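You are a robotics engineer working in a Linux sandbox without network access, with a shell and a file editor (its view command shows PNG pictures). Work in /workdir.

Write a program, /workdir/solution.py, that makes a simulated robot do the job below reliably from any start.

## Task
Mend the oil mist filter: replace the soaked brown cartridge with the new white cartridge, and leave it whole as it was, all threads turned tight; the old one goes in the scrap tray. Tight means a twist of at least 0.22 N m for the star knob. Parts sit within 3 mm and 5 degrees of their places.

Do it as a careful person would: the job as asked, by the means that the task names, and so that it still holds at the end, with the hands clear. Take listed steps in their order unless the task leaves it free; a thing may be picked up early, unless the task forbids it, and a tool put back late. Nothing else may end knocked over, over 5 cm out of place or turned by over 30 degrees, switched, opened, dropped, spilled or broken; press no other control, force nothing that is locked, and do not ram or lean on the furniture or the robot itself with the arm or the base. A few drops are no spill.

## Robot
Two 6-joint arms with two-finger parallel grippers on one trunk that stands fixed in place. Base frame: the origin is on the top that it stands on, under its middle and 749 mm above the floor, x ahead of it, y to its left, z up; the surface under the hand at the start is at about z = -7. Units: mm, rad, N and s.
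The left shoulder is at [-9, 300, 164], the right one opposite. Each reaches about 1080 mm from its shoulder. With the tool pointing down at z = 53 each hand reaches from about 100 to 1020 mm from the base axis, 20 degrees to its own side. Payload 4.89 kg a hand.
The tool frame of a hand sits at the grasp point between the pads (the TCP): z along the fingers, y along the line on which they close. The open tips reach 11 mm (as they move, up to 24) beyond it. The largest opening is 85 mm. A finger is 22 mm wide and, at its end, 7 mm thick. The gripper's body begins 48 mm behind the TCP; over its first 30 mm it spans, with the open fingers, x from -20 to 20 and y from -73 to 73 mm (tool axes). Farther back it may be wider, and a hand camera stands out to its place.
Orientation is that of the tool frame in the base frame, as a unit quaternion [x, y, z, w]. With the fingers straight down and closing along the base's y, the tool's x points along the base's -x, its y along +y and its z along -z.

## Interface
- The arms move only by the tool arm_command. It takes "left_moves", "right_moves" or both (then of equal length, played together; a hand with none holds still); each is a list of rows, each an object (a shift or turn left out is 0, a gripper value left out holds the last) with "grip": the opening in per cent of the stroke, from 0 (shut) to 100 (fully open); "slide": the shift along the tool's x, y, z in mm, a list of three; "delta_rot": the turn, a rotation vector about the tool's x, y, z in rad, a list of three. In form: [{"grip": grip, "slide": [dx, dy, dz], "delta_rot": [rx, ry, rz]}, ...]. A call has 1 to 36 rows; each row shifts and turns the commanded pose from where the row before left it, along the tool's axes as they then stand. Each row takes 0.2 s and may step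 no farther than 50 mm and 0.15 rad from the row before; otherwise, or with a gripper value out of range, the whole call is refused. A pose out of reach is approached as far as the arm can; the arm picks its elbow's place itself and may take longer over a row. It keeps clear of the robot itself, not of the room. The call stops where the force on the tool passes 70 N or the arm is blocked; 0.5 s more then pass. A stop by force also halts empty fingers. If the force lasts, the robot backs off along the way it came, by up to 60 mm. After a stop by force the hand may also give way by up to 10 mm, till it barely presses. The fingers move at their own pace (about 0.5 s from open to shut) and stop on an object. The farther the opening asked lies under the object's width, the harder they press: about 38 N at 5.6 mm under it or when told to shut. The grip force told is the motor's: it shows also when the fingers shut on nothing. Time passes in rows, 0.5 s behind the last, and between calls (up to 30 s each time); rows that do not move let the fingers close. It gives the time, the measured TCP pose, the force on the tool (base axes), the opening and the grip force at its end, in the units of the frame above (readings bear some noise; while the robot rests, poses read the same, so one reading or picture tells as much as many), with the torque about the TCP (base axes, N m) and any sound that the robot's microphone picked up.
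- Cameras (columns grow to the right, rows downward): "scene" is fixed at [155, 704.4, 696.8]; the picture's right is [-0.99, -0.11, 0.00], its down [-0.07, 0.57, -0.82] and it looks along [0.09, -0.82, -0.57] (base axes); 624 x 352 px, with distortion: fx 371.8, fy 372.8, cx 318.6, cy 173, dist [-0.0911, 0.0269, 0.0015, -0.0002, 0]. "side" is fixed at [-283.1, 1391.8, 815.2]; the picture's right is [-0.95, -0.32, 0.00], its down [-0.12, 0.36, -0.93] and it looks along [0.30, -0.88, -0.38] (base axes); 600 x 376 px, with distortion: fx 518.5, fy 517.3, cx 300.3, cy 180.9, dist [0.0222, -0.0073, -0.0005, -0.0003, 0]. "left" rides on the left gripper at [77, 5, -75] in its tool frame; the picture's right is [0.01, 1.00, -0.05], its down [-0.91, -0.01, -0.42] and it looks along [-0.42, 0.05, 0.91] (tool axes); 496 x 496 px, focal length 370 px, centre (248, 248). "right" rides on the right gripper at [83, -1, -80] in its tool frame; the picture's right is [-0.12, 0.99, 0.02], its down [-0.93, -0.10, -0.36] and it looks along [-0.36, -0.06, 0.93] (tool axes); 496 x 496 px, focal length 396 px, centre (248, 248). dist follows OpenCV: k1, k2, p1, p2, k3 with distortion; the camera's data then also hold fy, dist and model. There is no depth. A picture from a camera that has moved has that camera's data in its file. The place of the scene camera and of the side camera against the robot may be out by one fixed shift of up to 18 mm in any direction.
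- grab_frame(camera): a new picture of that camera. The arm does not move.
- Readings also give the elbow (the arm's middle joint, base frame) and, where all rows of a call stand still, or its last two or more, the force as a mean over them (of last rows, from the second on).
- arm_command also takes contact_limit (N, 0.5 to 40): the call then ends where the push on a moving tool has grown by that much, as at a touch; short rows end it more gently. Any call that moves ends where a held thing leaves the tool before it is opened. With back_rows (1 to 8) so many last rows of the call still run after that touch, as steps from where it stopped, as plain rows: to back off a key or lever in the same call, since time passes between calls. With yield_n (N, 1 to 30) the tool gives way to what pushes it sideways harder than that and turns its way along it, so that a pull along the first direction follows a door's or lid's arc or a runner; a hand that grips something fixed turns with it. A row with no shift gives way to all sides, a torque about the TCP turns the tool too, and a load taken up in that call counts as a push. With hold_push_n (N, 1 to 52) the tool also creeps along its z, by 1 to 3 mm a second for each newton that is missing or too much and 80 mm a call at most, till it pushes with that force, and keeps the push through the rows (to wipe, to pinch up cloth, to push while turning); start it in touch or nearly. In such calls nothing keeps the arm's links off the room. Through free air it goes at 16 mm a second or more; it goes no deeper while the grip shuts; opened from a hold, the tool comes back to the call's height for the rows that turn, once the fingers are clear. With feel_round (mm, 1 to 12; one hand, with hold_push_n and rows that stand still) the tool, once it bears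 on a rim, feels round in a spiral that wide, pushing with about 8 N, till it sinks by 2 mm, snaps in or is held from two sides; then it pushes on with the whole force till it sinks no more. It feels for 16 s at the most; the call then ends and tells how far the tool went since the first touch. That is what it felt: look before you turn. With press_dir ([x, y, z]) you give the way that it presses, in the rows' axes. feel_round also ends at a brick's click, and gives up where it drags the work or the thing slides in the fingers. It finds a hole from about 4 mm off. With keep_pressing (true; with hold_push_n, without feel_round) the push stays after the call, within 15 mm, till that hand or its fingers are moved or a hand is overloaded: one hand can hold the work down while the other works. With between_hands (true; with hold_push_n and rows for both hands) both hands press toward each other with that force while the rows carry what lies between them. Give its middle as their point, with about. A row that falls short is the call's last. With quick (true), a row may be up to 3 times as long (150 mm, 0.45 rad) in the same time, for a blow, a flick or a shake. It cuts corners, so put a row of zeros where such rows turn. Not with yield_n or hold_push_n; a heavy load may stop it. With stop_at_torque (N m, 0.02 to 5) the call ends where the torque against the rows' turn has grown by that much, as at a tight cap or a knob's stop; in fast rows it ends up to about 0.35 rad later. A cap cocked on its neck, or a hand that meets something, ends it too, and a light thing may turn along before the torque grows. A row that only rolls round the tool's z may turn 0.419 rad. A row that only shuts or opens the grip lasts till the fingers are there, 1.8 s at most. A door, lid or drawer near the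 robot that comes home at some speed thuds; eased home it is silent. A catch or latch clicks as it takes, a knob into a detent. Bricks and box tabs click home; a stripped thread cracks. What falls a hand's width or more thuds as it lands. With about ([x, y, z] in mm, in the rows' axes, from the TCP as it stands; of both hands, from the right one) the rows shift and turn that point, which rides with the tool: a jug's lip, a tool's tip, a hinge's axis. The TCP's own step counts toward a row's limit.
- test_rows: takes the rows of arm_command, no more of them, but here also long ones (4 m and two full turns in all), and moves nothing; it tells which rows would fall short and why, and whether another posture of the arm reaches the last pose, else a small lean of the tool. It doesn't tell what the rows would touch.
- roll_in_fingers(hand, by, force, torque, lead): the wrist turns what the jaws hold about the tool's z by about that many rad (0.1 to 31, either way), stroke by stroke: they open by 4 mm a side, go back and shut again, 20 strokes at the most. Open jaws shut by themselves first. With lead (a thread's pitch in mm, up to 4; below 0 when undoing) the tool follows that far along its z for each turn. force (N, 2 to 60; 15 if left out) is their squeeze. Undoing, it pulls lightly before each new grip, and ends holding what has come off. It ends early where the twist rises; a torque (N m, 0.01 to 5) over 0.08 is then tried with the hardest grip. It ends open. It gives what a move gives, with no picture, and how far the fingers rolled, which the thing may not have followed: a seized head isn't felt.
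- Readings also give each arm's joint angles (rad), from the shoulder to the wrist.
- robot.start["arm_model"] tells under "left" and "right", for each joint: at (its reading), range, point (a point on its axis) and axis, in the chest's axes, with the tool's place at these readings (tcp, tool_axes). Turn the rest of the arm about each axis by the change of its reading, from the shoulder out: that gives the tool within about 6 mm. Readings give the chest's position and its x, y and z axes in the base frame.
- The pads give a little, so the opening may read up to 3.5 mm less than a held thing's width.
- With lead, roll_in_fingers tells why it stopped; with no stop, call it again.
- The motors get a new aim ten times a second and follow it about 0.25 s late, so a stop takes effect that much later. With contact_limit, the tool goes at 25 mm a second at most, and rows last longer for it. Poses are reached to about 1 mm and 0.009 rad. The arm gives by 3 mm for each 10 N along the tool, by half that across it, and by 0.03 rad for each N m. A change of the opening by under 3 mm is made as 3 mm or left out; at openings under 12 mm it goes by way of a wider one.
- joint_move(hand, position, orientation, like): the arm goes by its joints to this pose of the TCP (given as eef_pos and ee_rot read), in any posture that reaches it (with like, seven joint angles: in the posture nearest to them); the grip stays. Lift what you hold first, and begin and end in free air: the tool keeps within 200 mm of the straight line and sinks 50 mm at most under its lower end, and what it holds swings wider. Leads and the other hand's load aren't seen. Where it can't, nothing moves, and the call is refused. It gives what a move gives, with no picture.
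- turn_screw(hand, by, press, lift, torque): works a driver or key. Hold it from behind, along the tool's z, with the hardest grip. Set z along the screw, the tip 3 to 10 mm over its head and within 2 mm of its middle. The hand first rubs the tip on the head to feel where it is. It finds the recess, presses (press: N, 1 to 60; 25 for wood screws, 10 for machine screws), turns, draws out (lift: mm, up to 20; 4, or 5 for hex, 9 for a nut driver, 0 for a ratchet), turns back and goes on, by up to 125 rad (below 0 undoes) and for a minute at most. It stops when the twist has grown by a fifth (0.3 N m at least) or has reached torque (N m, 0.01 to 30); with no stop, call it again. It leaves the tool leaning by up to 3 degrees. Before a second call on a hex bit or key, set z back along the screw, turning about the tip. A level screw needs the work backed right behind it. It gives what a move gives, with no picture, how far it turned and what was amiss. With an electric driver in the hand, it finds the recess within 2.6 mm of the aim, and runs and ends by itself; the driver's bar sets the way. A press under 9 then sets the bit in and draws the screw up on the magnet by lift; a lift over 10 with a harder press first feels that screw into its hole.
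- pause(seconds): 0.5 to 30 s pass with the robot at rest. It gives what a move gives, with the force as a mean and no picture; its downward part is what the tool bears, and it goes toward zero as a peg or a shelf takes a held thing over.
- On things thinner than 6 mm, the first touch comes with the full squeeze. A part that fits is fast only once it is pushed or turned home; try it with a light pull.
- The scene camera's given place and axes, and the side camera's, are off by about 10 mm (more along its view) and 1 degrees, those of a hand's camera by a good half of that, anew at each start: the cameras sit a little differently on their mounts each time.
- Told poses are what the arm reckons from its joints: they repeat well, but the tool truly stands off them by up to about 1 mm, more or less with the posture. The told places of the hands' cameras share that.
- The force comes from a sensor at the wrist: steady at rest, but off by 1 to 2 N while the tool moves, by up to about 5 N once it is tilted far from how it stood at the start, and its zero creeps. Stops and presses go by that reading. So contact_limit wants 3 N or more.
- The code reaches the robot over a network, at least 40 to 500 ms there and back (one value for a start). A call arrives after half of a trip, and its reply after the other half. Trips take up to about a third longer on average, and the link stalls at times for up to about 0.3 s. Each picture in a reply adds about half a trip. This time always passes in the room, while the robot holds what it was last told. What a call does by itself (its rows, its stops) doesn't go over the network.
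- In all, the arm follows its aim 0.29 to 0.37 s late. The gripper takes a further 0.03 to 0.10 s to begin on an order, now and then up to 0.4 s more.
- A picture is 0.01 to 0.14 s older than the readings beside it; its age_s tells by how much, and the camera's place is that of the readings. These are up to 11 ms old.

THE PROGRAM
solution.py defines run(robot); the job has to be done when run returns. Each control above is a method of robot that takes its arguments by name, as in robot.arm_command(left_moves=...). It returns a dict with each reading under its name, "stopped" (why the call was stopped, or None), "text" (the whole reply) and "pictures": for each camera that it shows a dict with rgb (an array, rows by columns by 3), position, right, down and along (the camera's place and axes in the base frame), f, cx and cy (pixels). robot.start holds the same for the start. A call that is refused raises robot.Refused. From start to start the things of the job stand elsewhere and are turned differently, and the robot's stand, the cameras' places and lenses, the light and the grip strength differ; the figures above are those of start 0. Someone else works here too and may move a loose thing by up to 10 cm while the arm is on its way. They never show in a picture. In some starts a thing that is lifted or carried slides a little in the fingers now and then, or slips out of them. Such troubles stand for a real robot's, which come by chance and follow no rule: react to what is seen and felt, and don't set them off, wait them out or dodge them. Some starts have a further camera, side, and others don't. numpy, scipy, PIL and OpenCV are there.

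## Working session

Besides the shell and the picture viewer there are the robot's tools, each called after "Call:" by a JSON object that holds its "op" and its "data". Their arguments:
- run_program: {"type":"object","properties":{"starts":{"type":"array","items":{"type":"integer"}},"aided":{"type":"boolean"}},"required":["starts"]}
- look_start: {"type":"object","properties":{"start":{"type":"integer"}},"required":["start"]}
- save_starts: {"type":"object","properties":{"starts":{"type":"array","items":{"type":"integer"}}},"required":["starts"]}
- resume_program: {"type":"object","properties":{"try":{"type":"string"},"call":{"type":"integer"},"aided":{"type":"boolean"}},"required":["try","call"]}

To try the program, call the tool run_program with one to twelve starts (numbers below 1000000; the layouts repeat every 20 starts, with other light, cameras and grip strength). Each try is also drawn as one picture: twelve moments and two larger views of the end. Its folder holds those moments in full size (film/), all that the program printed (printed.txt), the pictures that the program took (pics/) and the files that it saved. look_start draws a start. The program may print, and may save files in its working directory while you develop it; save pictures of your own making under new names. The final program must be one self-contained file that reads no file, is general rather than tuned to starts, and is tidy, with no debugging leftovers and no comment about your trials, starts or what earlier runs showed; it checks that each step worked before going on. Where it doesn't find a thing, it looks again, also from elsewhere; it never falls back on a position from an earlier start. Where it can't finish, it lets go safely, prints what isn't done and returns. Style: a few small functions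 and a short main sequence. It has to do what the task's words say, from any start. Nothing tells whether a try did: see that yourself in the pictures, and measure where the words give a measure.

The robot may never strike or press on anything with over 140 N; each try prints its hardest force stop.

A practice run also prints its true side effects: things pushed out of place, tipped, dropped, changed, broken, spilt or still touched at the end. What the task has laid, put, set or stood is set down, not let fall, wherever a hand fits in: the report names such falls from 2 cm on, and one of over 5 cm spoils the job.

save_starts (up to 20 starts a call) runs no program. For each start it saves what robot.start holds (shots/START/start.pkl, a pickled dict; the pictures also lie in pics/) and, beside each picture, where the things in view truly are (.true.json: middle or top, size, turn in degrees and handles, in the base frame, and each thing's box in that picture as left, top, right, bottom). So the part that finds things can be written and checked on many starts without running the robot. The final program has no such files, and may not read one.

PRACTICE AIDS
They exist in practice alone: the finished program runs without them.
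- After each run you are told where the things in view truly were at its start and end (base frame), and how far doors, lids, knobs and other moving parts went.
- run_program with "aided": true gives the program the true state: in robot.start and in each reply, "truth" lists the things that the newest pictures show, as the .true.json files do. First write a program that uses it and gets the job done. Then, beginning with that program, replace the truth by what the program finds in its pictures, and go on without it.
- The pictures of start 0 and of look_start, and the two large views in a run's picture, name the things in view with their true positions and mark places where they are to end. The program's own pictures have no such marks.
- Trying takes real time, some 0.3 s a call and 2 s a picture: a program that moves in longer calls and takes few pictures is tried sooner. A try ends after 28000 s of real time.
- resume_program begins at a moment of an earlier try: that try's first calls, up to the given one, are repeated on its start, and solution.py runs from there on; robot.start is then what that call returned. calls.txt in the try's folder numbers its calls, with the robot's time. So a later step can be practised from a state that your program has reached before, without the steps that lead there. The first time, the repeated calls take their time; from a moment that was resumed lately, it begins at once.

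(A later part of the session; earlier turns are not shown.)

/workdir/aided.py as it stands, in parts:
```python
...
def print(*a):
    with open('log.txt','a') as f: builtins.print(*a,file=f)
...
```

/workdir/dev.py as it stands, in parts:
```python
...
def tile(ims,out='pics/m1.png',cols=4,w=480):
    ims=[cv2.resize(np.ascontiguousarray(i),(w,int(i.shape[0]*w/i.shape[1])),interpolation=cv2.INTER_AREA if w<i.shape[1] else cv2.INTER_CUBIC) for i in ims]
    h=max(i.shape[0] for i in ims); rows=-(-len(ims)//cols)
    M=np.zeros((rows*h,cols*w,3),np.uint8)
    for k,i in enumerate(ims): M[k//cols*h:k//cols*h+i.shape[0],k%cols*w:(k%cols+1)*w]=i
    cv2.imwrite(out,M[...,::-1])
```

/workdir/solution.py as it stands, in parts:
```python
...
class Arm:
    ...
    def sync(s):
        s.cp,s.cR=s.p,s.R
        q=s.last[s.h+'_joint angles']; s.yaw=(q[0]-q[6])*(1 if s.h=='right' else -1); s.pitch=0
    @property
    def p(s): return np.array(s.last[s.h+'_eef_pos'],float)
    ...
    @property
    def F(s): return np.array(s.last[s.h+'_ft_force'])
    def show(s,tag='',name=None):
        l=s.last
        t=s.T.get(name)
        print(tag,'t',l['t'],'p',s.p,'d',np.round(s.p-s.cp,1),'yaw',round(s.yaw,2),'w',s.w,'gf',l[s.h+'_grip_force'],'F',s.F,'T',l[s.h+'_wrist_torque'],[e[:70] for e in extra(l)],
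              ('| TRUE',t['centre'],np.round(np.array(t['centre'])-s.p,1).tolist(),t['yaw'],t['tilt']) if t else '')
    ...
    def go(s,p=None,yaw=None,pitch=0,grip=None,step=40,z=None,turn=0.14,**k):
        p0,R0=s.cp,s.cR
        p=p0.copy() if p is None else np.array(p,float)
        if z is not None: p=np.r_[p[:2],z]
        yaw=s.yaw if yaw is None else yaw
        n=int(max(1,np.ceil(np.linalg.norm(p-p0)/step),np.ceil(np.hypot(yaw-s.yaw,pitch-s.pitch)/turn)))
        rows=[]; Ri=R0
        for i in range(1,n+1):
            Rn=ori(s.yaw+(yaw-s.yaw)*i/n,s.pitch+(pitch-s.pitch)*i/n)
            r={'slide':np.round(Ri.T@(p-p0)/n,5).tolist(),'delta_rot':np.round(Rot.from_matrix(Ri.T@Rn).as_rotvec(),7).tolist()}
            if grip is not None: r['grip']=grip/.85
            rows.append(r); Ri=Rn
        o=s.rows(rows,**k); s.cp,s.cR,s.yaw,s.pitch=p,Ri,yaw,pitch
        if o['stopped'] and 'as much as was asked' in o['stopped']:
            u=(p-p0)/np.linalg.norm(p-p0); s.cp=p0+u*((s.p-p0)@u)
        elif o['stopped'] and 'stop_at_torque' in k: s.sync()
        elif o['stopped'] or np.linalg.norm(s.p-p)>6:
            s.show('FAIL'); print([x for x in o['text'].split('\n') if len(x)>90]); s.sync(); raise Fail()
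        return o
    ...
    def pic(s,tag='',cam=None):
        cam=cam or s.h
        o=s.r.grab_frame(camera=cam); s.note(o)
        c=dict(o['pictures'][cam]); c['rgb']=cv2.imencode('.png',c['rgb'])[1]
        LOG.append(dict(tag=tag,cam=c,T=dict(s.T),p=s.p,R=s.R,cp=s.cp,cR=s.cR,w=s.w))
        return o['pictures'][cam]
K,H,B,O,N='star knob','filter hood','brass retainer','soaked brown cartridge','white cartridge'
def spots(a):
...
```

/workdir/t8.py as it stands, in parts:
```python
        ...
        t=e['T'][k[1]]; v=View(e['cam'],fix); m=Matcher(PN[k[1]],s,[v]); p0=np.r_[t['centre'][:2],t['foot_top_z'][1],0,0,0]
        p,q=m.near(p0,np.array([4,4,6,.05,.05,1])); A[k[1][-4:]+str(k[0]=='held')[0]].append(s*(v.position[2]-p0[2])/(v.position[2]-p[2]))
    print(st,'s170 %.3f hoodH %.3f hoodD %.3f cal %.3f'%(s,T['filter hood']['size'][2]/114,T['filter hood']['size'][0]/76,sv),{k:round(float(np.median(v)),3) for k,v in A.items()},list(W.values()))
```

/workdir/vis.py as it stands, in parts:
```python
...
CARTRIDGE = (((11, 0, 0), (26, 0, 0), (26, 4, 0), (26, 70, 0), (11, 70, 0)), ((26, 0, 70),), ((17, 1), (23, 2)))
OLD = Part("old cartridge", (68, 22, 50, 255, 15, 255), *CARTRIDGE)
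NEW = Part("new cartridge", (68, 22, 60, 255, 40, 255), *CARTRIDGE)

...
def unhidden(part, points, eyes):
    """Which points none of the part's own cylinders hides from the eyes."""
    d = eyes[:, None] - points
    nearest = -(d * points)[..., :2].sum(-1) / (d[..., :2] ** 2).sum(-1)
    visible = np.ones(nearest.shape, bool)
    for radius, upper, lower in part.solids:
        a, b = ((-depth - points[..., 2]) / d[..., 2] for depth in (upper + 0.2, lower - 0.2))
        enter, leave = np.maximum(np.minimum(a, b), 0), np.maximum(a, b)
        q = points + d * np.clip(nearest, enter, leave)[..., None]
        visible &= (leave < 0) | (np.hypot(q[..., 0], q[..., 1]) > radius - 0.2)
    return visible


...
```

```bash
cd /workdir && for s in 0 2 3 7 15 19; do echo start $s; grep -h "^screw\|^rolled\|^tight\|^  pause\|^end" runs/011_start$s/log.txt | tail -15 | python -c "
import sys,re
for l in sys.stdin:
    T=re.search(r' T \[(.*?)\]',l).group(1).split(',')[2]; y=l.rstrip().rstrip(')').split(',')[-2]
    print(l.split()[0][:3],T,y,end=' |')
print()"; done; grep -h "knob on\|^mounted" runs/011_start{0,2,3,7}/log.txt | cut -c1-14 | tr '\n' ' '
```

```text
start 0
scr  -0.31  -74.0 |rol  0.0  -80.0 |tig  0.62  -80.0 |pau  0.6  -80.0 |tig  0.32  -81.0 |pau  0.62  -81.0 |tig  0.6  -82.0 |pau  -0.36  -82.0 |tig  0.68  -82.0 |pau  0.24  -82.0 |tig  0.18  -82.0 |pau  -0.33  -82.0 |tig  0.18  -82.0 |pau  -0.34  -82.0 |end  0.02  -82.0 |
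start 2
scr  -0.29  174.0 |rol  0.02  166.0 |tig  0.73  166.0 |pau  0.28  166.0 |tig  0.69  165.0 |pau  0.13  165.0 |tig  0.55  164.0 |pau  0.28  164.0 |tig  0.75  164.0 |pau  0.16  164.0 |tig  0.7  164.0 |pau  0.3  164.0 |tig  0.68  164.0 |pau  -0.01  164.0 |end  0.01  164.0 |
start 3
scr  -0.3  36.0 |rol  0.0  32.0 |tig  0.5  31.0 |pau  0.25  31.0 |tig  0.3  30.0 |pau  0.23  30.0 |tig  0.48  29.0 |pau  0.33  29.0 |tig  0.56  29.0 |pau  0.02  29.0 |tig  0.47  28.0 |pau  0.22  28.0 |tig  0.65  28.0 |pau  0.2  28.0 |end  -0.01  28.0 |
start 7
scr  -0.26  170.0 |rol  0.0  158.0 |tig  0.6  158.0 |pau  -0.01  158.0 |tig  0.56  157.0 |pau  0.39  157.0 |tig  0.57  157.0 |pau  0.17  157.0 |tig  0.45  157.0 |pau  -0.2  157.0 |tig  0.5  157.0 |pau  0.34  157.0 |tig  -0.2  157.0 |pau  0.27  157.0 |end  -0.03  157.0 |
start 15
scr  -0.3  88.0 |rol  -0.01  83.0 |tig  0.48  82.0 |pau  0.26  82.0 |tig  0.47  81.0 |pau  0.34  81.0 |tig  0.41  80.0 |pau  0.0  80.0 |tig  0.55  80.0 |pau  0.33  80.0 |tig  0.3  79.0 |pau  -0.01  79.0 |tig  0.31  78.0 |pau  0.14  78.0 |end  -0.01  78.0 |
start 19
scr  -0.21  20.0 |rol  -0.02  10.0 |tig  0.61  9.0 |pau  0.09  9.0 |tig  0.48  8.0 |pau  0.32  8.0 |tig  0.5  7.0 |pau  0.4  7.0 |tig  0.58  7.0 |pau  -0.08  7.0 |tig  0.57  7.0 |pau  0.29  7.0 |tig  0.4  7.0 |pau  -0.04  7.0 |end  -0.01  7.0 |
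mounted -0.4 t mounted -1.0 t mounted -0.1 t knob on 0.1 t  mounted 0.3 t  mounted -0.4 t mounted -0.7 t knob on -1.2 t mounted 0.7 t  mounted 0.6 t  mounted 0.6 t  knob on 0.3 t  mounted 0.6 t  mounted -0.1 t mounted -1.0 t knob on -1.4 t 
```

```bash
cd /workdir && cat > final.py <<'EOF'
"""Replace the cartridge of the oil mist filter, using the right hand and its camera.

Knob, hood and retainer are taken off the rod and stood on the table, the old cartridge goes in
the tray, and all goes back round the new cartridge. Each part is looked at before and after it
is moved, and is moved again if it is not where it belongs. Units: mm, rad, N.
"""
from collections import namedtuple

import cv2
import numpy as np
from numpy.linalg import norm
from scipy import ndimage
from scipy.optimize import least_squares
from scipy.spatial.transform import Rotation

UP = np.array([0.0, 0.0, 1.0])
RNG = np.random.default_rng(0)
CELL = 5
GRID = np.dstack(np.mgrid[-100:700:CELL, -560:480:CELL]).astype(np.float32)

# Colours: hue, hue tolerance, least and most saturation, least and most brightness (OpenCV's HSV).
RED, GREEN, BLACK = (1, 9, 105, 255, 30, 255), (68, 24, 50, 255, 12, 255), (0, 90, 0, 90, 0, 150)
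BRASS, YELLOW, WHITE = (27, 12, 35, 255, 80, 255), (27, 10, 100, 255, 70, 255), (0, 90, 0, 75, 0, 255)

# Round parts at nominal size; depths count down from the middle of the top face.
#   rims: sharp edges (radius, depth, relative height of six lobes)
#   solids: cylinders (radius, upper depth, lower depth)
#   paint: circles inside the coloured material (radius, depth)
#   hold, fallen_hold: width and depth at which the part is gripped when upright, and when fallen
#   tips: the depth that the fingertips must not pass; lean: the hand's, for the rod to pass the palm
Part = namedtuple("Part", "name colour rims solids paint hold fallen_hold tips lean")
KNOB = Part("star knob", RED, ((16.3, 0, 0.1), (18.8, 2.3, 0.1), (18.8, 13.7, 0.1), (11, 24, 0)),
            ((16.9, 0, 16), (11, 16, 24)), ((14, 3), (14, 12)), (40, 8), (40, 8), 22.5, 0)
HOOD = Part("hood", BLACK, ((4.75, 0, 0), (17.9, 0, 0), (38, 16, 0), (38, 21.8, 0), (37, 114, 0)),
            ((17.9, 0, 16), (38, 16, 21.8), (37, 21.8, 114)), ((14, 4), (33, 19)), (76, 26), (75, 34), 60, 0)
RETAINER = Part("retainer", BRASS,
                ((4.75, 0, 0), (10.8, 0, 0), (10.8, 14, 0), (23.8, 14, 0), (23.8, 18, 0), (4.75, 18, 0)),
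                ((10.8, 0, 14), (23.8, 14, 18)), ((8, 1), (21, 16)), (22, 7), (48, 16), 13, 0)
OLD = Part("old cartridge", GREEN, ((11, 0, 0), (25.9, 0, 0), (25.9, 4, 0), (25.9, 70, 0), (11, 70, 0)),
           ((25.9, 0, 70),), ((17, 1), (23, 2)), (52, 9), (52, 25), 50, -0.6)
NEW = OLD._replace(name="new cartridge")
KNOB_TOP, ROD_TOP, BOWL_TOP, PITCH = 195, 179, 62, 1.25
TIGHT = 0.35


class Mishap(Exception):
    """A step did not work."""


# ------------------------------------------------------------------------------------ geometry

class Pose(namedtuple("Pose", "top axis")):
    """The middle of a part's top face, and the direction from its foot to its top."""

    @property
    def tilt(self):
        return np.arctan2(norm(self.axis[:2]), self.axis[2])

    @property
    def fallen(self):
        return self.tilt > 0.35

    def at(self, depth):
        return self.top - depth * self.axis


def at_height(point, z):
    return np.array([point[0], point[1], z])


def polar(radius, angle, depth):
    return np.stack(np.broadcast_arrays(radius * np.cos(angle), radius * np.sin(angle), -depth), -1)


def lowest(part, tilt):
    """How far a tilted part reaches below the middle of its top face, at nominal size."""
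    return max(radius * abs(np.sin(tilt)) + depth * np.cos(tilt) for radius, depth, _ in part.rims)


def orientation(yaw, lean):
    """Tool axes with the fingers closing level; a lean below zero raises the camera."""
    return Rotation.from_euler("ZY", [yaw, -lean]).as_matrix() * [-1, 1, -1]


def cells_near(start, end, distance):
    way = (end - start)[:2]
    share = np.clip((GRID - start[:2]) @ way / (way @ way + 1e-6), 0, 1)
    return norm(GRID - start[:2] - share[..., None] * way, axis=2) < distance


# -------------------------------------------------------------------------------------- vision

def sample(image, pixels):
    return cv2.remap(image.astype(np.float32, copy=False), pixels, None, cv2.INTER_LINEAR)


def edge_fields(rgb):
    """Presence and direction (as a doubled angle) of an edge at each pixel, from coarse to fine."""
    image = cv2.GaussianBlur(np.sqrt(rgb.astype(np.float32) + 10), (0, 0), 0.9)
    gx, gy = (cv2.Sobel(image, -1, *way, scale=1 / 8) for way in ((1, 0), (0, 1)))
    xx, yy, xy = (gx * gx).sum(2), (gy * gy).sum(2), (gx * gy).sum(2)
    field = np.dstack([yy - xx, -2 * xy]) / (cv2.dilate(xx + yy, np.ones((5, 5))) + 0.03)[..., None]
    return [cv2.GaussianBlur(field, (0, 0), blur) * np.float32(np.hypot(1, blur)) for blur in (5, 2.2, 0.8)]


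class View:
    """A picture and its camera, corrected by a shift, a turn and a change of focal length."""

    def __init__(self, picture, correction):
        axes = np.array([picture["right"], picture["down"], picture["along"]]).T
        self.position = picture["position"] + axes @ correction[:3]
        self.axes = axes @ Rotation.from_rotvec(correction[3:6]).as_matrix()
        self.focal = picture["f"] * (1 + correction[6])
        self.centre = np.array([picture["cx"], picture["cy"]])
        self.rgb = cv2.blur(picture["rgb"], (3, 3))
        self.edges = edge_fields(picture["rgb"])

    def project(self, points):
        local = (points - self.position) @ self.axes
        return (local[..., :2] / np.maximum(local[..., 2:], 1) * self.focal + self.centre).astype(np.float32)

    def on_level(self, mask, z):
        pixels = np.argwhere(mask)[:, ::-1]
        rays = np.c_[(pixels - self.centre) / self.focal, np.ones(len(pixels))] @ self.axes.T
        return self.position + rays * ((z - self.position[2]) / rays[:, 2:])

    def from_above(self, image, z):
        return sample(image, self.project(np.dstack([GRID, np.full(GRID.shape[:2], z)])))

    def coloured(self, colour):
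        hue, tolerance, pale, vivid, dark, bright = colour
        h, s, v = cv2.cvtColor(self.rgb, cv2.COLOR_RGB2HSV).astype(int).transpose(2, 0, 1)
        return (abs((h - hue + 90) % 180 - 90) <= tolerance) & (pale <= s) & (s <= vivid) & (dark <= v) & (v <= bright)

    def table_maps(self, z):
        """The cells of the table that look bare, yellow and white."""
        logs = np.log(self.rgb + 8.0)
        middle = self.from_above(logs, z)[(abs(GRID - [240, 0]) < [140, 320]).all(2)]
        logs -= np.median(middle[middle[:, 0] > 0], axis=0)
        light = logs.mean(2)
        bare = (norm(logs - light[..., None], axis=2) < 0.11) & (abs(light) < 0.7)
        masks = bare, ~bare & self.coloured(YELLOW), ~bare & self.coloured(WHITE) & (light > 0)
        return [self.from_above(mask, z + rise) > 0.8 for mask, rise in zip(masks, (0, 15, 0))]


def outline(part, eyes):
    """Points on the part's rims and, as each eye sees them, its sides; and the edges' directions."""
    points, ways = [], []
    for radius, depth, lobes in part.rims:
        angles = np.tile(np.linspace(0, 2 * np.pi, int(18 + radius + 200 * lobes), endpoint=False), (len(eyes), 1))
        here, ahead = (polar(radius * (1 + lobes * np.cos(6 * a)), a, depth) for a in (angles, angles + 0.01))
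        points.append(here)
        ways.append((ahead - here) * 100 / radius)
    for radius, upper, lower in part.solids:
        half = np.arccos(np.minimum(1, radius / norm(eyes[:, :2], axis=1, keepdims=True)))
        for side in (-half, half):
            points.append(polar(radius, np.arctan2(eyes[:, 1:2], eyes[:, :1]) + side, np.arange(upper + 2, lower, 4)))
            ways.append(np.zeros_like(points[-1]) + UP)
    return np.hstack(points), np.hstack(ways)


def unhidden(part, points, eyes):
    """Which points none of the part's own cylinders hides from the eyes."""
    rays = eyes[:, None] - points
    nearest = -(rays * points)[..., :2].sum(-1) / (rays[..., :2] ** 2).sum(-1)
    visible = np.ones(nearest.shape, bool)
    for radius, upper, lower in part.solids:
        a, b = ((-depth - points[..., 2]) / rays[..., 2] for depth in (upper + 0.2, lower - 0.2))
        enter, leave = np.maximum(np.minimum(a, b), 0), np.maximum(a, b)
        closest = points + rays * np.clip(nearest, enter, leave)[..., None]
        visible &= (leave < 0) | (np.hypot(closest[..., 0], closest[..., 1]) > radius - 0.2)
    return visible


class Matcher:
    """Fits a part's shape to pictures. A trial pose holds x, y, z, the tilt about x and y, and the spin."""

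    def __init__(self, part, scale, views):
        self.part, self.scale, self.views = part, scale, views
        self.masks = [view.coloured(part.colour).astype(np.float32) for view in views]
        self.paint = np.vstack([polar(radius, np.arange(12) * np.pi / 6, depth) for radius, depth in part.paint])

    def score(self, trials, level):
        """How well edges and colour agree with each trial pose: about 0.1 by chance, 1 at best."""
        turns = Rotation.from_rotvec(trials[:, 3:] * [1, 1, 0]) * Rotation.from_rotvec(trials[:, 3:] * UP)
        back = turns.inv().as_matrix()
        edges = weights = colour = 0
        for view, mask in zip(self.views, self.masks):
            eyes = (back @ (view.position - trials[:, :3])[..., None])[..., 0] / self.scale
            points, ways = outline(self.part, eyes)
            here, ahead, inside = (view.project(trials[:, None, :3] + self.scale * local @ back)
                                   for local in (points, points + ways, self.paint))
            u, v = (ahead - here).transpose(2, 0, 1)
            field = sample(view.edges[level], here)
            agreement = (field[..., 0] * (u * u - v * v) + field[..., 1] * 2 * u * v) / (u * u + v * v + 1e-9)
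            weight = unhidden(self.part, points, eyes) * np.hypot(u, v)
            edges += (np.minimum(agreement, 1) * weight).sum(1)
            weights += weight.sum(1)
            colour += sample(mask, inside).mean(1) / len(self.views)
        return (edges / (weights + 1e-9) + 0.1) * (0.2 + 0.8 * colour)

    def fit(self, trials, spread, rounds):
        """Breed the best trials, from coarse edges to fine; gives the best score and pose."""
        for level, count in enumerate(rounds):
            for step in range(count):
                scores = self.score(trials, level)
                best = trials[np.argsort(-scores)[:14]]
                a, b, c = best[RNG.integers(len(best), size=(3, 120))]
                noise = RNG.normal(size=a.shape) * spread * 0.3 ** (level + step / count)
                trials = np.r_[best, a + (b - c) * RNG.random((120, 1)) + noise * RNG.random((120, 1))]
        return scores.max(), Pose(best[0, :3], Rotation.from_rotvec(best[0, 3:] * [1, 1, 0]).apply(UP))

    def near(self, pose):
        heading = np.arctan2(pose.axis[1], pose.axis[0])
        middle = np.r_[pose.top, -pose.tilt * np.sin(heading), pose.tilt * np.cos(heading), 0]
        spread = np.array([5, 5, 8, 0.08, 0.08, 1])
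        return self.fit(middle + RNG.normal(size=(1000, 6)) * RNG.random((1000, 1)) * spread, spread, (0, 9, 14))

    def seeds(self, height, tilt, allowed, count=1200):
        """Trial poses at this height and tilt, over the allowed cells that show the part's colour."""
        votes = sum(view.from_above(mask, height) for view, mask in zip(self.views, self.masks))
        chance = votes[allowed].astype(float) ** 3 + 1e-6
        spots = RNG.choice(GRID[allowed], count, p=chance / chance.sum()) + RNG.normal(size=(count, 2)) * 2
        heading, spin = RNG.random((2, count)) * 2 * np.pi
        return np.c_[spots, height + RNG.normal(size=count) * 3, tilt * np.cos(heading), tilt * np.sin(heading), spin]

    def search(self, rests, allowed):
        """The best fit among several ways to rest, each given as the top's height and the tilt."""
        fits = [self.fit(self.seeds(height, tilt, allowed), np.array([6, 6, 6, 0.15, 0.15, 0.4]), (5, 9, 12))
                for height, tilt in rests]
        return max(fits, key=lambda fit: fit[0])


def solve_camera(sightings):
    """The camera's correction, the knob's top and the parts' scale that explain where the knob appeared."""
    def misfit(unknown):
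        shift, turn, zoom, top, scale = np.split(unknown, [3, 6, 7, 10])
        terms = [shift / 5, turn / 0.01, zoom / 0.015, (scale - 1) / 0.05]
        for view, pose in sightings:
            seen = (pose.top - view.position) @ view.axes * scale * (1 + zoom * UP)
            error = Rotation.from_rotvec(-turn).apply((top - view.position) @ view.axes - shift) - seen
            terms.append((error - 0.85 * seen * (error @ seen) / (seen @ seen)) / 0.15)
        return np.concatenate(terms)
    best = least_squares(misfit, np.r_[np.zeros(7), sightings[0][1].top, 1], x_scale="jac", loss="soft_l1").x
    return best[:7], best[7:10], best[10]


def thickest_patch(mask):
    mask = ndimage.binary_opening(ndimage.binary_fill_holes(mask), iterations=3)
    labels = ndimage.label(mask)[0]
    return mask & (labels == labels.flat[ndimage.distance_transform_edt(mask).argmax()])


def leaflet_heights(cells):
    """The leaflet leans back from its front edge, which stands on the table."""
    corners = cv2.approxPolyDP(cv2.convexHull(GRID[cells]), 12, True)[:, 0]
    sides = np.roll(corners, -1, axis=0) - corners
    front = np.argmax(-sides[:, 1] - 0.8 * abs(sides[:, 0]))
    behind = (GRID - corners[front]) @ [-sides[front, 1], sides[front, 0]] / norm(sides[front])
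    return np.clip(1.75 * behind + 25, 5, 290)


# ---------------------------------------------------------------------------------------- hand

class Hand:
    """One arm. Its pose is a position, a yaw (not wrapped) and a lean."""

    def __init__(self, robot, side):
        self.robot, self.side, self.reply = robot, side, robot.start
        self.base = np.array(robot.start["arm_model"][side]["point"][0])
        self.read_angles()

    def read(self, name):
        return np.array(self.reply[f"{self.side}_{name}"], float)

    @property
    def position(self):
        return self.read("eef_pos")

    @property
    def axes(self):
        return Rotation.from_quat(self.read("ee_rot")).as_matrix()

    def read_angles(self):
        joints, axes = self.read("joint angles"), self.axes
        rough = (joints[0] - joints[6]) * (1 if self.side == "right" else -1)
        self.yaw = rough + (np.arctan2(-axes[0, 1], axes[1, 1]) - rough + np.pi) % (2 * np.pi) - np.pi
        self.lean = np.arctan2(-axes[2, 0], -axes[2, 2])

    def play(self, rows, **guard):
        """Play the rows; tells whether the guard ended them. Any other stop is a mishap."""
        for first in range(0, len(rows), 36):
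            self.reply = self.robot.arm_command(**{f"{self.side}_moves": rows[first:first + 36]}, **guard)
            if self.reply["stopped"]:
                if guard and "asked" in self.reply["stopped"]:
                    return True
                self.read_angles()
                raise Mishap(self.reply["stopped"])
        return False

    def rows_through(self, waypoints, step, turn):
        here, rows = np.r_[self.position, self.yaw, self.lean], []
        axes = orientation(self.yaw, self.lean)
        if Rotation.from_matrix(axes.T @ self.axes).magnitude() > 0.02 and step > 10:
            axes = self.axes
        for goal in waypoints:
            count = int(max(norm((goal - here)[:3]) / step, norm((goal - here)[3:]) / turn)) + 1
            for pose in np.linspace(here, goal, count + 1)[1:]:
                turned = orientation(*pose[3:])
                rows.append({"slide": ((pose - here)[:3] @ axes).tolist(),
                             "delta_rot": Rotation.from_matrix(axes.T @ turned).as_rotvec().tolist()})
                here, axes = pose, turned
        return rows

    def reaches(self, waypoints):
        answer = self.robot.test_rows(**{f"{self.side}_moves": self.rows_through(waypoints, 100, 0.45)})
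        return "every row is in reach" in answer["text"]

    def move(self, position, yaw=None, lean=None, step=35, touch=None):
        """Go straight to the pose; with a touch force, tells whether a touch ended the move."""
        goal = np.r_[position, self.yaw if yaw is None else yaw, self.lean if lean is None else lean]
        rows = self.rows_through([goal], step, 0.12)
        self.yaw, self.lean = goal[3:]
        touched = self.play(rows, contact_limit=touch) if touch else self.play(rows + [{"slide": [0, 0, 0]}])
        if not touched and norm(self.position - position) > 10:
            self.read_angles()
            raise Mishap("the arm fell short of its aim")
        return touched

    def rise(self, height, step=15, touch=None):
        return self.move(self.position + height * UP, step=step, touch=touch)

    def settle(self, position):
        for _ in range(4):
            if norm((self.position - position) * [1, 1, 0.5]) > 0.3:
                self.move(position, step=10)

    def grip(self, opening):
        self.play([{"grip": float(min(100, opening / 0.85))}])

    def roll_to(self, wrist, step=0.4, **guard):
        """Turn the last joint to this angle; it grows clockwise as seen from above."""
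        angle = wrist - self.read("joint angles")[6]
        count = int(abs(angle) / step) + 1
        self.yaw -= angle
        stopped = self.play([{"delta_rot": [0, 0, angle / count]}] * count, **guard)
        if stopped:
            self.read_angles()
        return stopped

    def bearing(self, point):
        """The angle of the first joint that puts the wrist over this point."""
        x, y = (point - self.base)[:2]
        return np.arctan2(y, x) - np.arcsin(134 / max(134, np.hypot(x, y)))

    def spheres(self, position, yaw, lean, opening):
        """Centres and radii of spheres that cover the fingers, gripper, camera and wrist."""
        axes, tip = orientation(yaw, lean), opening / 2 + 5
        local = np.array([[0, tip, 0, 11], [0, -tip, 0, 11], [0, 52, -48, 22], [0, -52, -48, 22], [0, 0, -75, 30],
                          [80, 0, -88, 32], [0, 0, -120, 44], [0, 0, -180, 44], [0, 0, -242, 52]])
        centres = position + local[:, :3] @ axes.T
        left = polar(1, self.bearing(centres[-1]) + np.pi / 2, 0)
        inward = np.cross(left, axes[:, 2])
        wrist = centres[-1] + 100 * inward / norm(inward) - np.outer([0, 64, 127], left)
        return np.r_[centres, wrist], np.r_[local[:, 3], 52, 48, 55]


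# --------------------------------------------------------------------------------------- bench

class Bench:
    """What is known of the table and the parts, and how the hand looks at them and gets about."""

    def __init__(self, hand):
        self.hand = hand
        self.correction, self.scale, self.table = np.zeros(7), 1.0, 0.0
        self.rod = self.bare = self.tray = self.leaflet = None
        self.poses, self.seats = {}, {}
        self.held = self.in_hand = None

    def look(self):
        return View(self.hand.robot.grab_frame(camera=self.hand.side)["pictures"][self.hand.side], self.correction)

    def overview(self, attempt=0):
        """Three pictures of the whole table; each attempt takes them from other places."""
        shift = ((0, 0, 0), (70, 60, -20), (-40, -50, -30))[attempt % 3]
        if self.hand.position[2] < 300:
            self.hand.move(at_height(self.hand.position, 310))
        places = [((340, -280, 470), 0), ((330, -50, 470), 0), ((310, 170, 470), 0.6)]
        views = []
        for position, yaw in places[::1 if self.hand.position[1] < 0 else -1]:
            self.hand.move(np.add(position, shift), yaw, -0.3, step=45)
            views.append(self.look())
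        return views

    def survey(self, attempt=0):
        """Map the bare table, the tray and the leaflet."""
        views = self.overview(attempt)
        bare, yellow, white = np.any([view.table_maps(self.table) for view in views], axis=0)
        self.bare = ndimage.binary_opening(bare, iterations=2)
        taken = ~self.bare & ~cells_near(self.rod, self.rod, 85)
        self.leaflet = ndimage.binary_dilation(thickest_patch(white & taken), iterations=2)
        self.tray = thickest_patch(yellow & taken & ~self.leaflet)
        return views

    def heights(self, without=None):
        """How high things reach over each cell of the table."""
        heights = np.where(self.bare, 0.0, 75)
        heights[cells_near(self.rod, self.rod, 100) & ~self.bare] = 15
        heights[ndimage.binary_dilation(self.tray, iterations=3) & ~self.bare] = 32
        if self.leaflet.any():
            heights = np.where(self.leaflet, leaflet_heights(self.leaflet), heights)
        parts = np.zeros_like(heights)
        for part, pose in self.poses.items():
            radius, foot = self.scale * lowest(part, np.pi / 2), pose.at(self.scale * lowest(part, 0))
            heights[cells_near(pose.top, foot, radius + 25) & (heights == 75)] = 0
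            if part is not without and part is not self.held:
                top = max(pose.top[2], foot[2]) + radius * np.sin(pose.tilt)
                parts = np.maximum(parts, (top - self.table) * cells_near(pose.top, foot, radius + 2))
        fixed = ((self.rod, 54 * self.scale, BOWL_TOP * self.scale), (self.rod, 6, ROD_TOP * self.scale),
                 (np.zeros(3), 65, 600), (self.hand.base * [1, -1, 1], 90, 300))
        return np.max([heights, parts] + [top * cells_near(at, at, radius) for at, radius, top in fixed], axis=0)

    def route(self, position, yaw, lean):
        """Waypoints: up, across over all that stands near the way, and down."""
        hand = self.hand
        hang = 25 if self.held is None else 25 + norm(self.in_hand.at(self.scale * lowest(self.held, 0)))
        highest = min(self.heights()[cells_near(hand.position, position, 115)].max(), 230)
        level = max(self.table + highest + hang + 15, position[2])
        return [np.r_[hand.position[:2], max(level, hand.position[2]), hand.yaw, hand.lean],
                np.r_[position[:2], level, yaw, lean], np.r_[position, yaw, lean]]

    def travel(self, position, yaw, lean):
        for goal in self.route(position, yaw, lean):
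            if norm(goal - np.r_[self.hand.position, self.hand.yaw, self.hand.lean]) > 1e-3:
                self.hand.move(goal[:3], *goal[3:], step=40 if self.held is None else 25)

    def choose(self, options, part, opening):
        """Of the options (cost, position, yaw, lean), the cheapest that is in reach and leaves the arm room."""
        heights = self.heights(without=part)
        columns = np.c_[GRID[heights > 0], heights[heights > 0] + self.table][::3]
        columns = columns[norm(columns[:, :2] - self.rod[:2], axis=1) > (7 if self.on_rod(options[0][1]) else 0)]

        def cost(option):
            centres, radii = self.hand.spheres(*option[1:], opening)
            gaps = centres[:, None] - columns
            gaps[..., 2] = np.maximum(gaps[..., 2], 0)
            room = norm(gaps, axis=2).min(1) - radii
            room[2:] = np.minimum(room, centres[:, 2] - self.table - radii + 10)[2:]
            return option[0] + (np.maximum(30 - room, 0) ** 2).sum() / 200

        for _, position, yaw, lean in sorted(options, key=cost)[:60]:
            if self.hand.reaches(self.route(position, yaw, lean)):
                return position, yaw, lean
        raise Mishap(f"the hand finds no way to reach the {part.name} or its place")

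    def on_rod(self, point):
        return norm((point - self.rod)[:2]) < 25

    def guesses(self, part):
        """Where to look for a part: where it was last, then what the overviews suggest."""
        if part in self.poses:
            yield self.poses[part]
        for attempt in range(3):
            matcher = Matcher(part, self.scale, self.survey(attempt))
            allowed = self.may_hold(part)
            for _ in range(3):
                pose = matcher.search(self.rests(part), allowed)[1]
                allowed &= ~cells_near(pose.top, pose.top, 60)
                yield pose

    def rests(self, part):
        rests = [(self.table + self.scale * lowest(part, tilt), tilt) for tilt in np.linspace(0, np.pi, 5)]
        if part in self.seats:
            rests += [(self.seats[part][2], 0), (self.rod[2] + 20, 0.1)]
        return rests

    def may_hold(self, part):
        """The cells where a part can be: not in the leaflet's drawings, nor where its look-alike is."""
        allowed = ~ndimage.binary_erosion(self.leaflet, iterations=5, border_value=1)
        for other, pose in self.poses.items():
            if other is not part and other.colour == part.colour:
                allowed &= ~cells_near(pose.top, pose.at(self.scale * lowest(other, 0)), 35)
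        return allowed

    def look_down_on(self, part, point):
        position = at_height(point, 0)
        position[2] = max(self.table + 190, point[2] + 90, self.route(position, 0, 0)[1][2] if self.on_rod(point) else 0)
        views = []
        for side in (-1.2, 1.2):
            wish = self.hand.bearing(position) + side
            self.travel(*self.choose([(abs(turn), position, wish + turn, 0) for turn in np.linspace(-1.2, 1.2, 9)], part, 85))
            views.append(self.look())
        return views

    def find(self, part):
        """The part's pose, from two close pictures."""
        self.hand.grip(85)
        for guess in self.guesses(part):
            try:
                self.views = self.look_down_on(part, guess.top)
            except Mishap:
                continue
            matcher = Matcher(part, self.scale, self.views)
            score, pose = matcher.near(guess)
            if score < 0.5:
                score, pose = matcher.search(self.rests(part), self.may_hold(part))
            if score > 0.4 and self.may_hold(part)[cells_near(pose.top, pose.top, CELL)].any():
                self.poses[part] = pose
                return pose
        raise Mishap(f"the {part.name} is nowhere to be seen")

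    def look_in_hand(self):
        """Note how the held part sits in the fingers, if it has shifted."""
        position, axes = self.hand.position, self.hand.axes
        believed = Pose(position + axes @ self.in_hand.top, axes @ self.in_hand.axis)
        matcher = Matcher(self.held, self.scale, [self.look()])
        score, pose = max((matcher.near(Pose(believed.top - slide * UP, believed.axis)) for slide in (0, 10)),
                          key=lambda fit: fit[0])
        seen = Pose((pose.top - position) @ axes * [1, 0, 1], pose.axis @ axes * [1, 0, 1])
        if score > 0.3 and (norm(seen.top - self.in_hand.top) > 2.5 or norm(seen.axis - self.in_hand.axis) > 0.04):
            self.in_hand = seen


# --------------------------------------------------------------------------------- calibration

def sight_knob(view, height):
    return Matcher(KNOB, 1, [view]).search([(height + rise, 0) for rise in (-12, 0, 12)], np.ones(GRID.shape[:2], bool))


def find_filter(bench):
    for attempt in range(3):
        score, pose = max((sight_knob(view, KNOB_TOP) for view in bench.overview(attempt)), key=lambda fit: fit[0])
        if score > 0.55 and abs(pose.top[2] - KNOB_TOP) < 70:
            return pose.top
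    raise Mishap("the filter is nowhere to be seen")


def calibrate(bench):
    """Find the filter; correct the camera by seeing the knob from several sides and touching it."""
    hand, sightings = bench.hand, []
    top = find_filter(bench)
    for *offset, yaw in ((0, 0, 140, 0), (0, 60, 120, 0), (60, 0, 120, 0), (0, -60, 120, 0), (0, 0, 140, -1.5),
                         (0, 0, 40, -1.5), (0, 0, 30, 0), (0, 0, 40, 1.6), (0, 0, 140, 1.6)):
        hand.move(top + offset, yaw, 0)
        view = bench.look()
        score, pose = sight_knob(view, top[2])
        if score > 0.5:
            sightings.append((view, pose))
            correction, top, scale = solve_camera(sightings)
    if len(sightings) < 6:
        raise Mishap("the knob does not show clearly enough to measure the filter")
    hand.grip(0)
    hand.move(top + 50 * UP)
    if not hand.rise(-50, step=1, touch=4):
        raise Mishap("the knob is not where it was seen")
    height = hand.position[2] - finger_reach(0)
    hand.rise(60)
    correction[:3] += (height - top[2]) * sightings[0][0].axes[2]
    bench.correction, bench.scale, bench.table = correction, scale, height - KNOB_TOP * scale
    bench.rod = at_height(top, bench.table + ROD_TOP * scale)
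    for part, level in ((KNOB, KNOB_TOP), (HOOD, 170), (RETAINER, 144), (OLD, 126)):
        bench.seats[part] = at_height(top, bench.table + level * scale)
        bench.poses[part] = Pose(bench.seats[part], UP)


# ------------------------------------------------------------------------------------ handling

def finger_reach(opening):
    """How far the fingertips reach past the TCP."""
    return np.interp(opening, [0, 22, 38, 52, 70, 85], [23.7, 23.5, 22, 19.5, 15.5, 11])


def grip_point(part, pose, scale, yaw, lean):
    """Where the TCP goes: as deep on the part as the fingertips have room."""
    width, depth = np.multiply(part.fallen_hold if pose.fallen else part.hold, scale)
    floor = pose.top[2] - (scale * lowest(part, pose.tilt) - 2 if pose.fallen else scale * part.tips)
    room = pose.at(depth)[2] - floor - 11 * abs(np.sin(lean))
    return pose.at(depth) - max(0, finger_reach(width) - room / np.cos(lean)) * orientation(yaw, lean)[:, 2]


def grip_options(bench, part, pose):
    """Ways to grip; the fingers close across a tilt, so that leaning the hand can take it out."""
    ahead = bench.hand.bearing(pose.top)
    if np.sin(pose.tilt) < 0.07:
        yaws = ahead + np.linspace(-2.4, 2.4, 17)
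    else:
        yaws = np.arctan2(pose.axis[1], pose.axis[0]) + np.pi * np.arange(-2, 3)
    options = []
    for yaw in yaws[abs(yaws - ahead) < 3.3]:
        aligned = np.arctan2(-pose.axis @ polar(1, yaw, 0), pose.axis[2])
        for lean in np.linspace(-1.1, 0.8, 20) if pose.fallen else [aligned + part.lean]:
            righted = (lean - aligned + np.pi) % (2 * np.pi) - np.pi
            cost = 0.2 * abs(yaw - ahead) + 4 * max(0, righted - 0.6, -righted - 1) + 0.5 * abs(lean)
            options.append((cost, grip_point(part, pose, bench.scale, yaw, lean), yaw, lean))
    return options


def pick(bench, part):
    hand, pose = bench.hand, bench.poses[part]
    width = bench.scale * (part.fallen_hold if pose.fallen else part.hold)[0]
    opening = min(85, width + 22)
    point, yaw, lean = bench.choose(grip_options(bench, part, pose), part, opening)
    above = max(point[2] + 30, pose.top[2] + (70 if pose.fallen else 40))
    bench.travel(at_height(point, above), yaw, lean)
    if not pose.fallen:
        view = bench.look()
        score, seen = Matcher(part, bench.scale, [view]).near(pose)
        if score < 0.25 or norm(seen.top - pose.top) > 6:
            raise Mishap(f"the {part.name} is no longer where it was")
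        pose = bench.poses[part] = Matcher(part, bench.scale, bench.views + [view]).near(seen)[1]
        point = grip_point(part, pose, bench.scale, yaw, lean)
    hand.grip(opening)
    hand.settle(at_height(point, above))
    if hand.move(point, step=4, touch=5) and hand.position[2] > point[2] + 4:
        raise Mishap(f"the fingers met something beside the {part.name}")
    hand.settle(at_height(point, max(point[2], hand.position[2] - 1)))
    hand.grip(0)
    if abs(hand.read("width") - width) > 5:
        raise Mishap(f"the fingers missed the {part.name}")
    axis = pose.axis if pose.tilt > 0.07 else UP
    bench.held = part
    bench.in_hand = Pose((pose.top - hand.position) @ hand.axes * [1, 0, 1], axis @ orientation(yaw, lean) * [1, 0, 1])
    if part is KNOB and bench.on_rod(pose.top):
        unscrew(hand, opening)
    clear = bench.rod[2] + bench.scale * lowest(part, 0) - pose.top[2] if bench.on_rod(pose.top) else 0
    if hand.rise(max(clear, 0) + 12, step=5, touch=25):
        raise Mishap(f"the {part.name} does not lift freely")


def hold_upright(bench, foot, wish=0.0):
    """Bring the held part's lowest point to this place, with the part as upright as the hand can turn it."""
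    part, (top, axis) = bench.held, bench.in_hand
    upright = np.arctan2(-axis[0], -axis[2])
    options = []
    for lean in [upright] if -0.8 < upright < 0.4 else np.linspace(0, np.clip(upright, -1.3, 1.3), 14):
        for turn in np.linspace(-2.4, 2.4, 17):
            yaw = bench.hand.bearing(foot) + turn
            position = foot + bench.scale * lowest(part, lean - upright) * UP - orientation(yaw, lean) @ top
            options.append((0.2 * abs(turn - wish) + 8 * abs(lean - upright), position, yaw, lean))
    position, yaw, lean = bench.choose(options, part, bench.hand.read("width") + 22)
    if norm(position - bench.hand.position) < 30 and abs(yaw - bench.hand.yaw) < 0.5:
        bench.hand.move(position, yaw, lean, step=10)
    else:
        bench.travel(position, yaw, lean)
    return position


def hover(bench, foot):
    """Carry the held part to this place, allowing for any slide in the fingers on the way."""
    position, before = hold_upright(bench, foot), bench.in_hand
    bench.look_in_hand()
    return position if bench.in_hand is before else hold_upright(bench, foot)


def release(bench):
    hand, part = bench.hand, bench.held
    bench.poses[part] = Pose(hand.position + hand.axes @ bench.in_hand.top, hand.axes @ bench.in_hand.axis)
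    bench.held = None
    hand.grip(hand.read("width") + 22)
    hand.rise(65, step=8)


def set_down(bench, spot):
    hover(bench, spot + 25 * UP)
    if not bench.hand.rise(-45, step=2, touch=4):
        raise Mishap(f"nothing bears the {bench.held.name}")
    release(bench)


def park(bench):
    """Stand the held part on bare table, near by and with room round it."""
    room = ndimage.distance_transform_edt(bench.heights() == 0) * CELL
    cost = norm(GRID - bench.hand.position[:2], axis=2) + 6 * np.maximum(0, 85 - room)
    reach = norm(GRID - bench.hand.base[:2], axis=2)
    cost[(room < 50) | (reach < 270) | (reach > 680) | (GRID[..., 0] < 130) | (GRID[..., 0] > 450)] += 1000
    if bench.leaflet.any():
        cost[leaflet_heights(bench.leaflet) > 5] += 300
    set_down(bench, at_height(GRID.reshape(-1, 2)[cost.argmin()], bench.table))


def find_tray(bench):
    for attempt in range(3):
        if bench.tray.sum() * CELL ** 2 > 12000:
            return at_height(cv2.minAreaRect(GRID[bench.tray])[0], bench.table + 4)
        bench.survey(attempt + 1)
    raise Mishap("the scrap tray is nowhere to be seen")


def discard(bench):
    set_down(bench, find_tray(bench))


def lower_onto_rod(bench, seat):
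    """Thread the held part on the rod until its top is at the seat, trying round about where it catches."""
    hand, part = bench.hand, bench.held
    hole = 22 if part is HOOD else lowest(part, 0)
    aim = hover(bench, at_height(seat, bench.rod[2] + 18))
    for attempt in range(20):
        hand.settle(at_height(aim + polar(0.7 * np.sqrt(attempt), 2.4 * attempt, 0), hand.position[2]))
        home = seat[2] - (hand.axes @ bench.in_hand.top)[2]
        hand.move(at_height(hand.position, home - 5), step=2.5, touch=4)
        if hand.position[2] > home + 2:
            bench.look_in_hand()
        if (hand.position + hand.axes @ bench.in_hand.top)[2] < seat[2] + 2.5:
            return
        hand.rise(3)
    raise Mishap(f"the {part.name} does not go down the rod")


def mount(bench):
    lower_onto_rod(bench, bench.seats[bench.held])
    release(bench)


# -------------------------------------------------------------------------------------- thread

STROKE = 2.6


def thread_holds(hand, unloaded):
    """Pull lightly at the knob; where the thread holds it, ease off again."""
    hand.rise(3.5, step=1.5)
    holds = hand.read("ft_force")[2] < unloaded - 3
    if holds:
        hand.play([{"slide": [0, 0, 2.5]}])
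    return holds


def regrip(hand, opening, wrist):
    hand.grip(opening)
    hand.roll_to(wrist)
    unloaded = hand.read("ft_force")[2]
    hand.grip(0)
    return unloaded


def unscrew(hand, opening):
    for _ in range(16):
        unloaded = regrip(hand, opening, STROKE)
        hand.roll_to(-STROKE)
        if not thread_holds(hand, unloaded):
            return
    raise Mishap("the knob does not come off its thread")


def tighten(hand):
    """Twist the knob tight, then check that it stands the twist."""
    hand.reply = hand.robot.roll_in_fingers(hand=hand.side, by=1.5, force=30, torque=TIGHT, lead=PITCH)
    hand.read_angles()
    hand.grip(0)
    twists = []
    for _ in range(12):
        hand.roll_to(hand.read("joint angles")[6] + 0.03)
        twists.append(hand.read("wrist_torque")[2])
        if len(twists) >= 3 and np.median(twists[-3:]) > TIGHT:
            return True
    return False


def screw_on(bench):
    hand = bench.hand
    opening, unloaded = hand.read("width") + 18, hand.read("ft_force")[2]
    lower_onto_rod(bench, at_height(bench.seats[HOOD], bench.rod[2] + bench.scale * lowest(KNOB, 0)))
    for _ in range(4):
        hand.play([{"slide": [0, 0, 1.5]}])
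        hand.roll_to(-STROKE)
        hand.roll_to(STROKE, step=0.2, stop_at_torque=0.15)
        if thread_holds(hand, unloaded):
            break
        hand.rise(-10, step=1, touch=4)
    else:
        raise Mishap("the knob does not take the thread")
    bench.held, bench.poses[KNOB] = None, Pose(bench.seats[KNOB], UP)
    for _ in range(16):
        regrip(hand, opening, -STROKE)
        hand.play([{"slide": [0, 0, PITCH * STROKE / np.pi]}])
        if hand.roll_to(STROKE, step=0.2, stop_at_torque=0.15) and tighten(hand):
            bench.tight = True
            break
    hand.grip(opening)
    hand.rise(60)


# ----------------------------------------------------------------------------------------- job

def is_parked(bench, part):
    pose = bench.poses[part]
    return pose.tilt < 0.1 and pose.at(bench.scale * lowest(part, 0))[2] < bench.table + 8 and norm((pose.top - bench.rod)[:2]) > 110


def is_in_tray(bench, part):
    middle = bench.poses[part].at(bench.scale * lowest(part, 0) / 2)
    corners = cv2.boxPoints(cv2.minAreaRect(GRID[bench.tray]))
    return cv2.pointPolygonTest(corners, tuple(middle[:2]), True) > 25 and middle[2] < bench.table + 50


def is_seated(bench, part):
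    pose = bench.poses[part]
    error = pose.top - bench.seats[part]
    return norm(error[:2]) < 2.5 and abs(error[2]) < 3 and pose.tilt < 0.06


def is_screwed_down(bench, part):
    gap = bench.poses[part].at(bench.scale * lowest(part, 0)) - bench.poses[HOOD].top
    return bench.tight and norm(gap) < 4


def free_hand(bench):
    """After a mishap: stand what is still held on the table, open the fingers and draw back."""
    hand = bench.hand
    if bench.held is not None and hand.read("width") > 5:
        try:
            hand.move(bench.route(hand.position, hand.yaw, hand.lean)[0][:3], step=5, touch=25)
            park(bench)
            return
        except Mishap:
            if hand.read("width") > 5:
                hand.move(at_height(hand.position, bench.table + 25), step=4, touch=4)
    if bench.held is not None:
        bench.poses[bench.held] = Pose(at_height(hand.position, bench.table + bench.scale * lowest(bench.held, 0)), UP)
    bench.held = None
    hand.grip(hand.read("width") + 22)
    hand.rise(65, step=8)


def bring(bench, part, place, is_done):
    """Move a part until it is seen where it belongs; a fallen part is first stood up."""
    for attempt in range(9):
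        pose = bench.find(part)
        if is_done(bench, part):
            return
        try:
            pick(bench, part)
            if attempt == 0 and place in (park, discard):
                bench.seats[part] = bench.poses[part].top
            (park if pose.fallen else place)(bench)
        except Mishap as mishap:
            print(f"{part.name}: {mishap}")
            free_hand(bench)
            bench.survey()
    raise Mishap(f"the {part.name} does not get to its place")


STEPS = (("take off the knob", KNOB, park, is_parked),
         ("take off the hood", HOOD, park, is_parked),
         ("take off the retainer", RETAINER, park, is_parked),
         ("put the old cartridge in the tray", OLD, discard, is_in_tray),
         ("fit the new cartridge", NEW, mount, is_seated),
         ("refit the retainer", RETAINER, mount, is_seated),
         ("refit the hood", HOOD, mount, is_seated),
         ("screw the knob tight", KNOB, screw_on, is_screwed_down))


def run(robot):
    left, bench = Hand(robot, "left"), Bench(Hand(robot, "right"))
    bench.tight = False
    to_do = list(STEPS)
    try:
        left.move([520, 480, 450], 0.6, 0)
        left.move([190, 880, 450], 1.5, 0)
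        calibrate(bench)
        bench.find(NEW)
        while to_do:
            bench.seats[NEW] = bench.seats[OLD]
            bring(bench, *to_do[0][1:])
            to_do.pop(0)
        print("The filter is mended and the old cartridge is in the tray.")
    except (Mishap, robot.Refused) as trouble:
        print(f"Stopped: {trouble}. Not done: {'; '.join(step[0] for step in to_do)}.")
        free_hand(bench)
EOF
cat > harness.py <<'EOF'


# ================================================================ development harness
import pickle, time, traceback, builtins
np.set_printoptions(suppress=True, precision=1, linewidth=250)
_N = {"star knob": "star knob", "hood": "filter hood", "retainer": "brass retainer", "old cartridge": "soaked brown cartridge", "new cartridge": "white cartridge"}
class _S: T = {}; calls = 0; t = 0; pics = []; bench = None; finds = []; stats = []
def _log(*a):
    with open("log.txt", "a") as f: builtins.print("%4d %4.0f" % (_S.calls, _S.t), *a, file=f)
def print(*a): _log("PRINT", *a); builtins.print(str(a[0])[:110])
class _Robot:
    def __init__(s, r): s.r = r; s.start = r.start; s.Refused = r.Refused; s.note(r.start)
    def note(s, o):
        for t in o.get("truth", []) or []: _S.T[t["name"]] = t
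        _S.t = o.get("t", _S.t)
    def __getattr__(s, n):
        def call(**k):
            o = getattr(s.r, n)(**k); _S.calls += 1; s.note(o)
            if n == "grab_frame":
                c = dict(o["pictures"][k["camera"]]); c["rgb"] = cv2.imencode(".png", c["rgb"])[1]
                _S.pics.append(dict(cam=c, T=dict(_S.T), call=_S.calls)); o["pictures"][k["camera"]]["id"] = len(_S.pics) - 1
            elif n == "test_rows":
                if "every row" not in o["text"]: _log("    test", o["text"][:150].replace("\n", " "))
            else:
                ex = [l[:100] for l in o["text"].split("\n") if not l.startswith(("left", "right", "chest", "t:"))]
                if ex: _log("    ", n, o["right_eef_pos"], "w", o["right_width"], "F", o["right_ft_force"], "Tz", o["right_wrist_torque"][2], ex)
            return o
        return call
def _true(part, pose, scale):
    t = _S.T.get(_N[part.name])
    return "err %s tilt %s" % (pose.at(scale * lowest(part, 0) / 2) - t["centre"], t["tilt"]) if t else ""
def _wrap(owner, name, after):
    f = owner[name] if isinstance(owner, dict) else getattr(owner, name)
    def g(*a, **k):
        r = f(*a, **k); after(r, *a, **k); return r
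    owner.__setitem__(name, g) if isinstance(owner, dict) else setattr(owner, name, g)
_G = globals()
_wrap(View, "__init__", lambda r, v, p, c: setattr(v, "id", p.get("id")))
_wrap(Bench, "__init__", lambda r, b, h: setattr(_S, "bench", b))
for _n in ("near", "search"):
    _wrap(Matcher, _n, lambda r, m, *a, _n=_n: _log("  ", _n, m.part.name, [v.id for v in m.views], "%.2f" % r[0], r[1].top, "tilt %.1f" % np.degrees(r[1].tilt), _true(m.part, r[1], m.scale)))
_wrap(Bench, "find", lambda r, b, p: _log("FOUND", p.name, r.top, "seat", r.top - b.seats[p] if p in b.seats else ""))
_wrap(Bench, "choose", lambda r, b, o, p, w: len(o) != 9 and _log("  choose", p.name, r[0], "yaw %.2f lean %.2f" % r[1:]))
_wrap(Bench, "look_in_hand", lambda r, b: _log("  inhand", b.in_hand.top, b.in_hand.axis * 57.3, "believed", _true(b.held, Pose(b.hand.position + b.hand.axes @ b.in_hand.top, b.hand.axes @ b.in_hand.axis), b.scale)))
_wrap(Hand, "settle", lambda r, h, p: norm(h.position - p) > 0.45 and _log("    settle", h.position - p))
_wrap(_G, "calibrate", lambda r, b: _log("CAL", b.correction[:3], np.degrees(b.correction[3:6]), "zoom %.3f s %.3f table %.1f" % (b.correction[6], b.scale, b.table), b.rod,
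      "true s %.3f table %s" % ((_S.T["filter hood"]["foot_top_z"][1] - _S.T["white cartridge"]["foot_top_z"][0]) / 170, _S.T["white cartridge"]["foot_top_z"][0]) if _S.T else ""))
_wrap(_G, "pick", lambda r, b, p: _log("PICKED", p.name, "w", b.hand.read("width"), b.in_hand.top, b.hand.read("ft_force")))
_wrap(_G, "thread_holds", lambda r, h, u: _log("    thread", r, h.position, h.read("ft_force")))
_wrap(_G, "tighten", lambda r, h: _log("TIGHT", r, h.read("wrist_torque")))
_wrap(_G, "lower_onto_rod", lambda r, b, s: _log("ONROD", b.held.name, b.hand.position + b.hand.axes @ b.in_hand.top - s))
_run = run
def run(robot):
    t0 = time.process_time()
    try: _run(_Robot(robot))
    except Exception: print("CRASH"); _log(traceback.format_exc())
    b = _S.bench; _log("END cpu %.0f pics %d" % (time.process_time() - t0, len(_S.pics)))
    pickle.dump(dict(pics=_S.pics, correction=b.correction, scale=b.scale, table=b.table, rod=b.rod), open("log.pkl", "wb"))
EOF
cat final.py harness.py > solution.py && python -c "import solution" && wc -l final.py
```

```text
870 final.py
```

Call:
{"op": "run_program", "data": {"starts": [2], "aided": true}}

```text
start 2: the program ran to its end; ended at 1276 s after 721 calls; force stops 0; side effects: none; picture: runs/012_start2/film.png
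truly, at the start (base frame, mm): white cartridge middle [302.0, -229.0, 28.0], turned -166.0 degrees; brass retainer middle [295.0, -79.0, 136.0], turned -60.0 degrees; filter hood middle [295.0, -79.0, 112.0], turned -60.0 degrees; star knob middle [295.0, -79.0, 189.0], turned 128.0 degrees; soaked brown cartridge middle [295.0, -79.0, 88.0], turned -60.0 degrees; mist scrap top [110.0, 208.0, -6.0], turned -75.0 degrees; leaflet middle [448.0, 95.0, 115.0], turned -61.0 degrees
truly, at the end (base frame, mm): white cartridge middle [296.0, -79.0, 88.0], turned -144.0 degrees; brass retainer middle [295.0, -79.0, 136.0], turned -41.0 degrees; filter hood middle [295.0, -79.0, 112.0], turned 114.0 degrees; star knob middle [295.0, -79.0, 187.0], turned 177.0 degrees; soaked brown cartridge middle [109.0, 210.0, 32.0], turned -58.0 degrees; mist scrap top [110.0, 208.0, -6.0], turned -75.0 degrees; leaflet middle [448.0, 95.0, 115.0], turned -61.0 degrees
The filter is mended and the old cartridge is in the tray.
```

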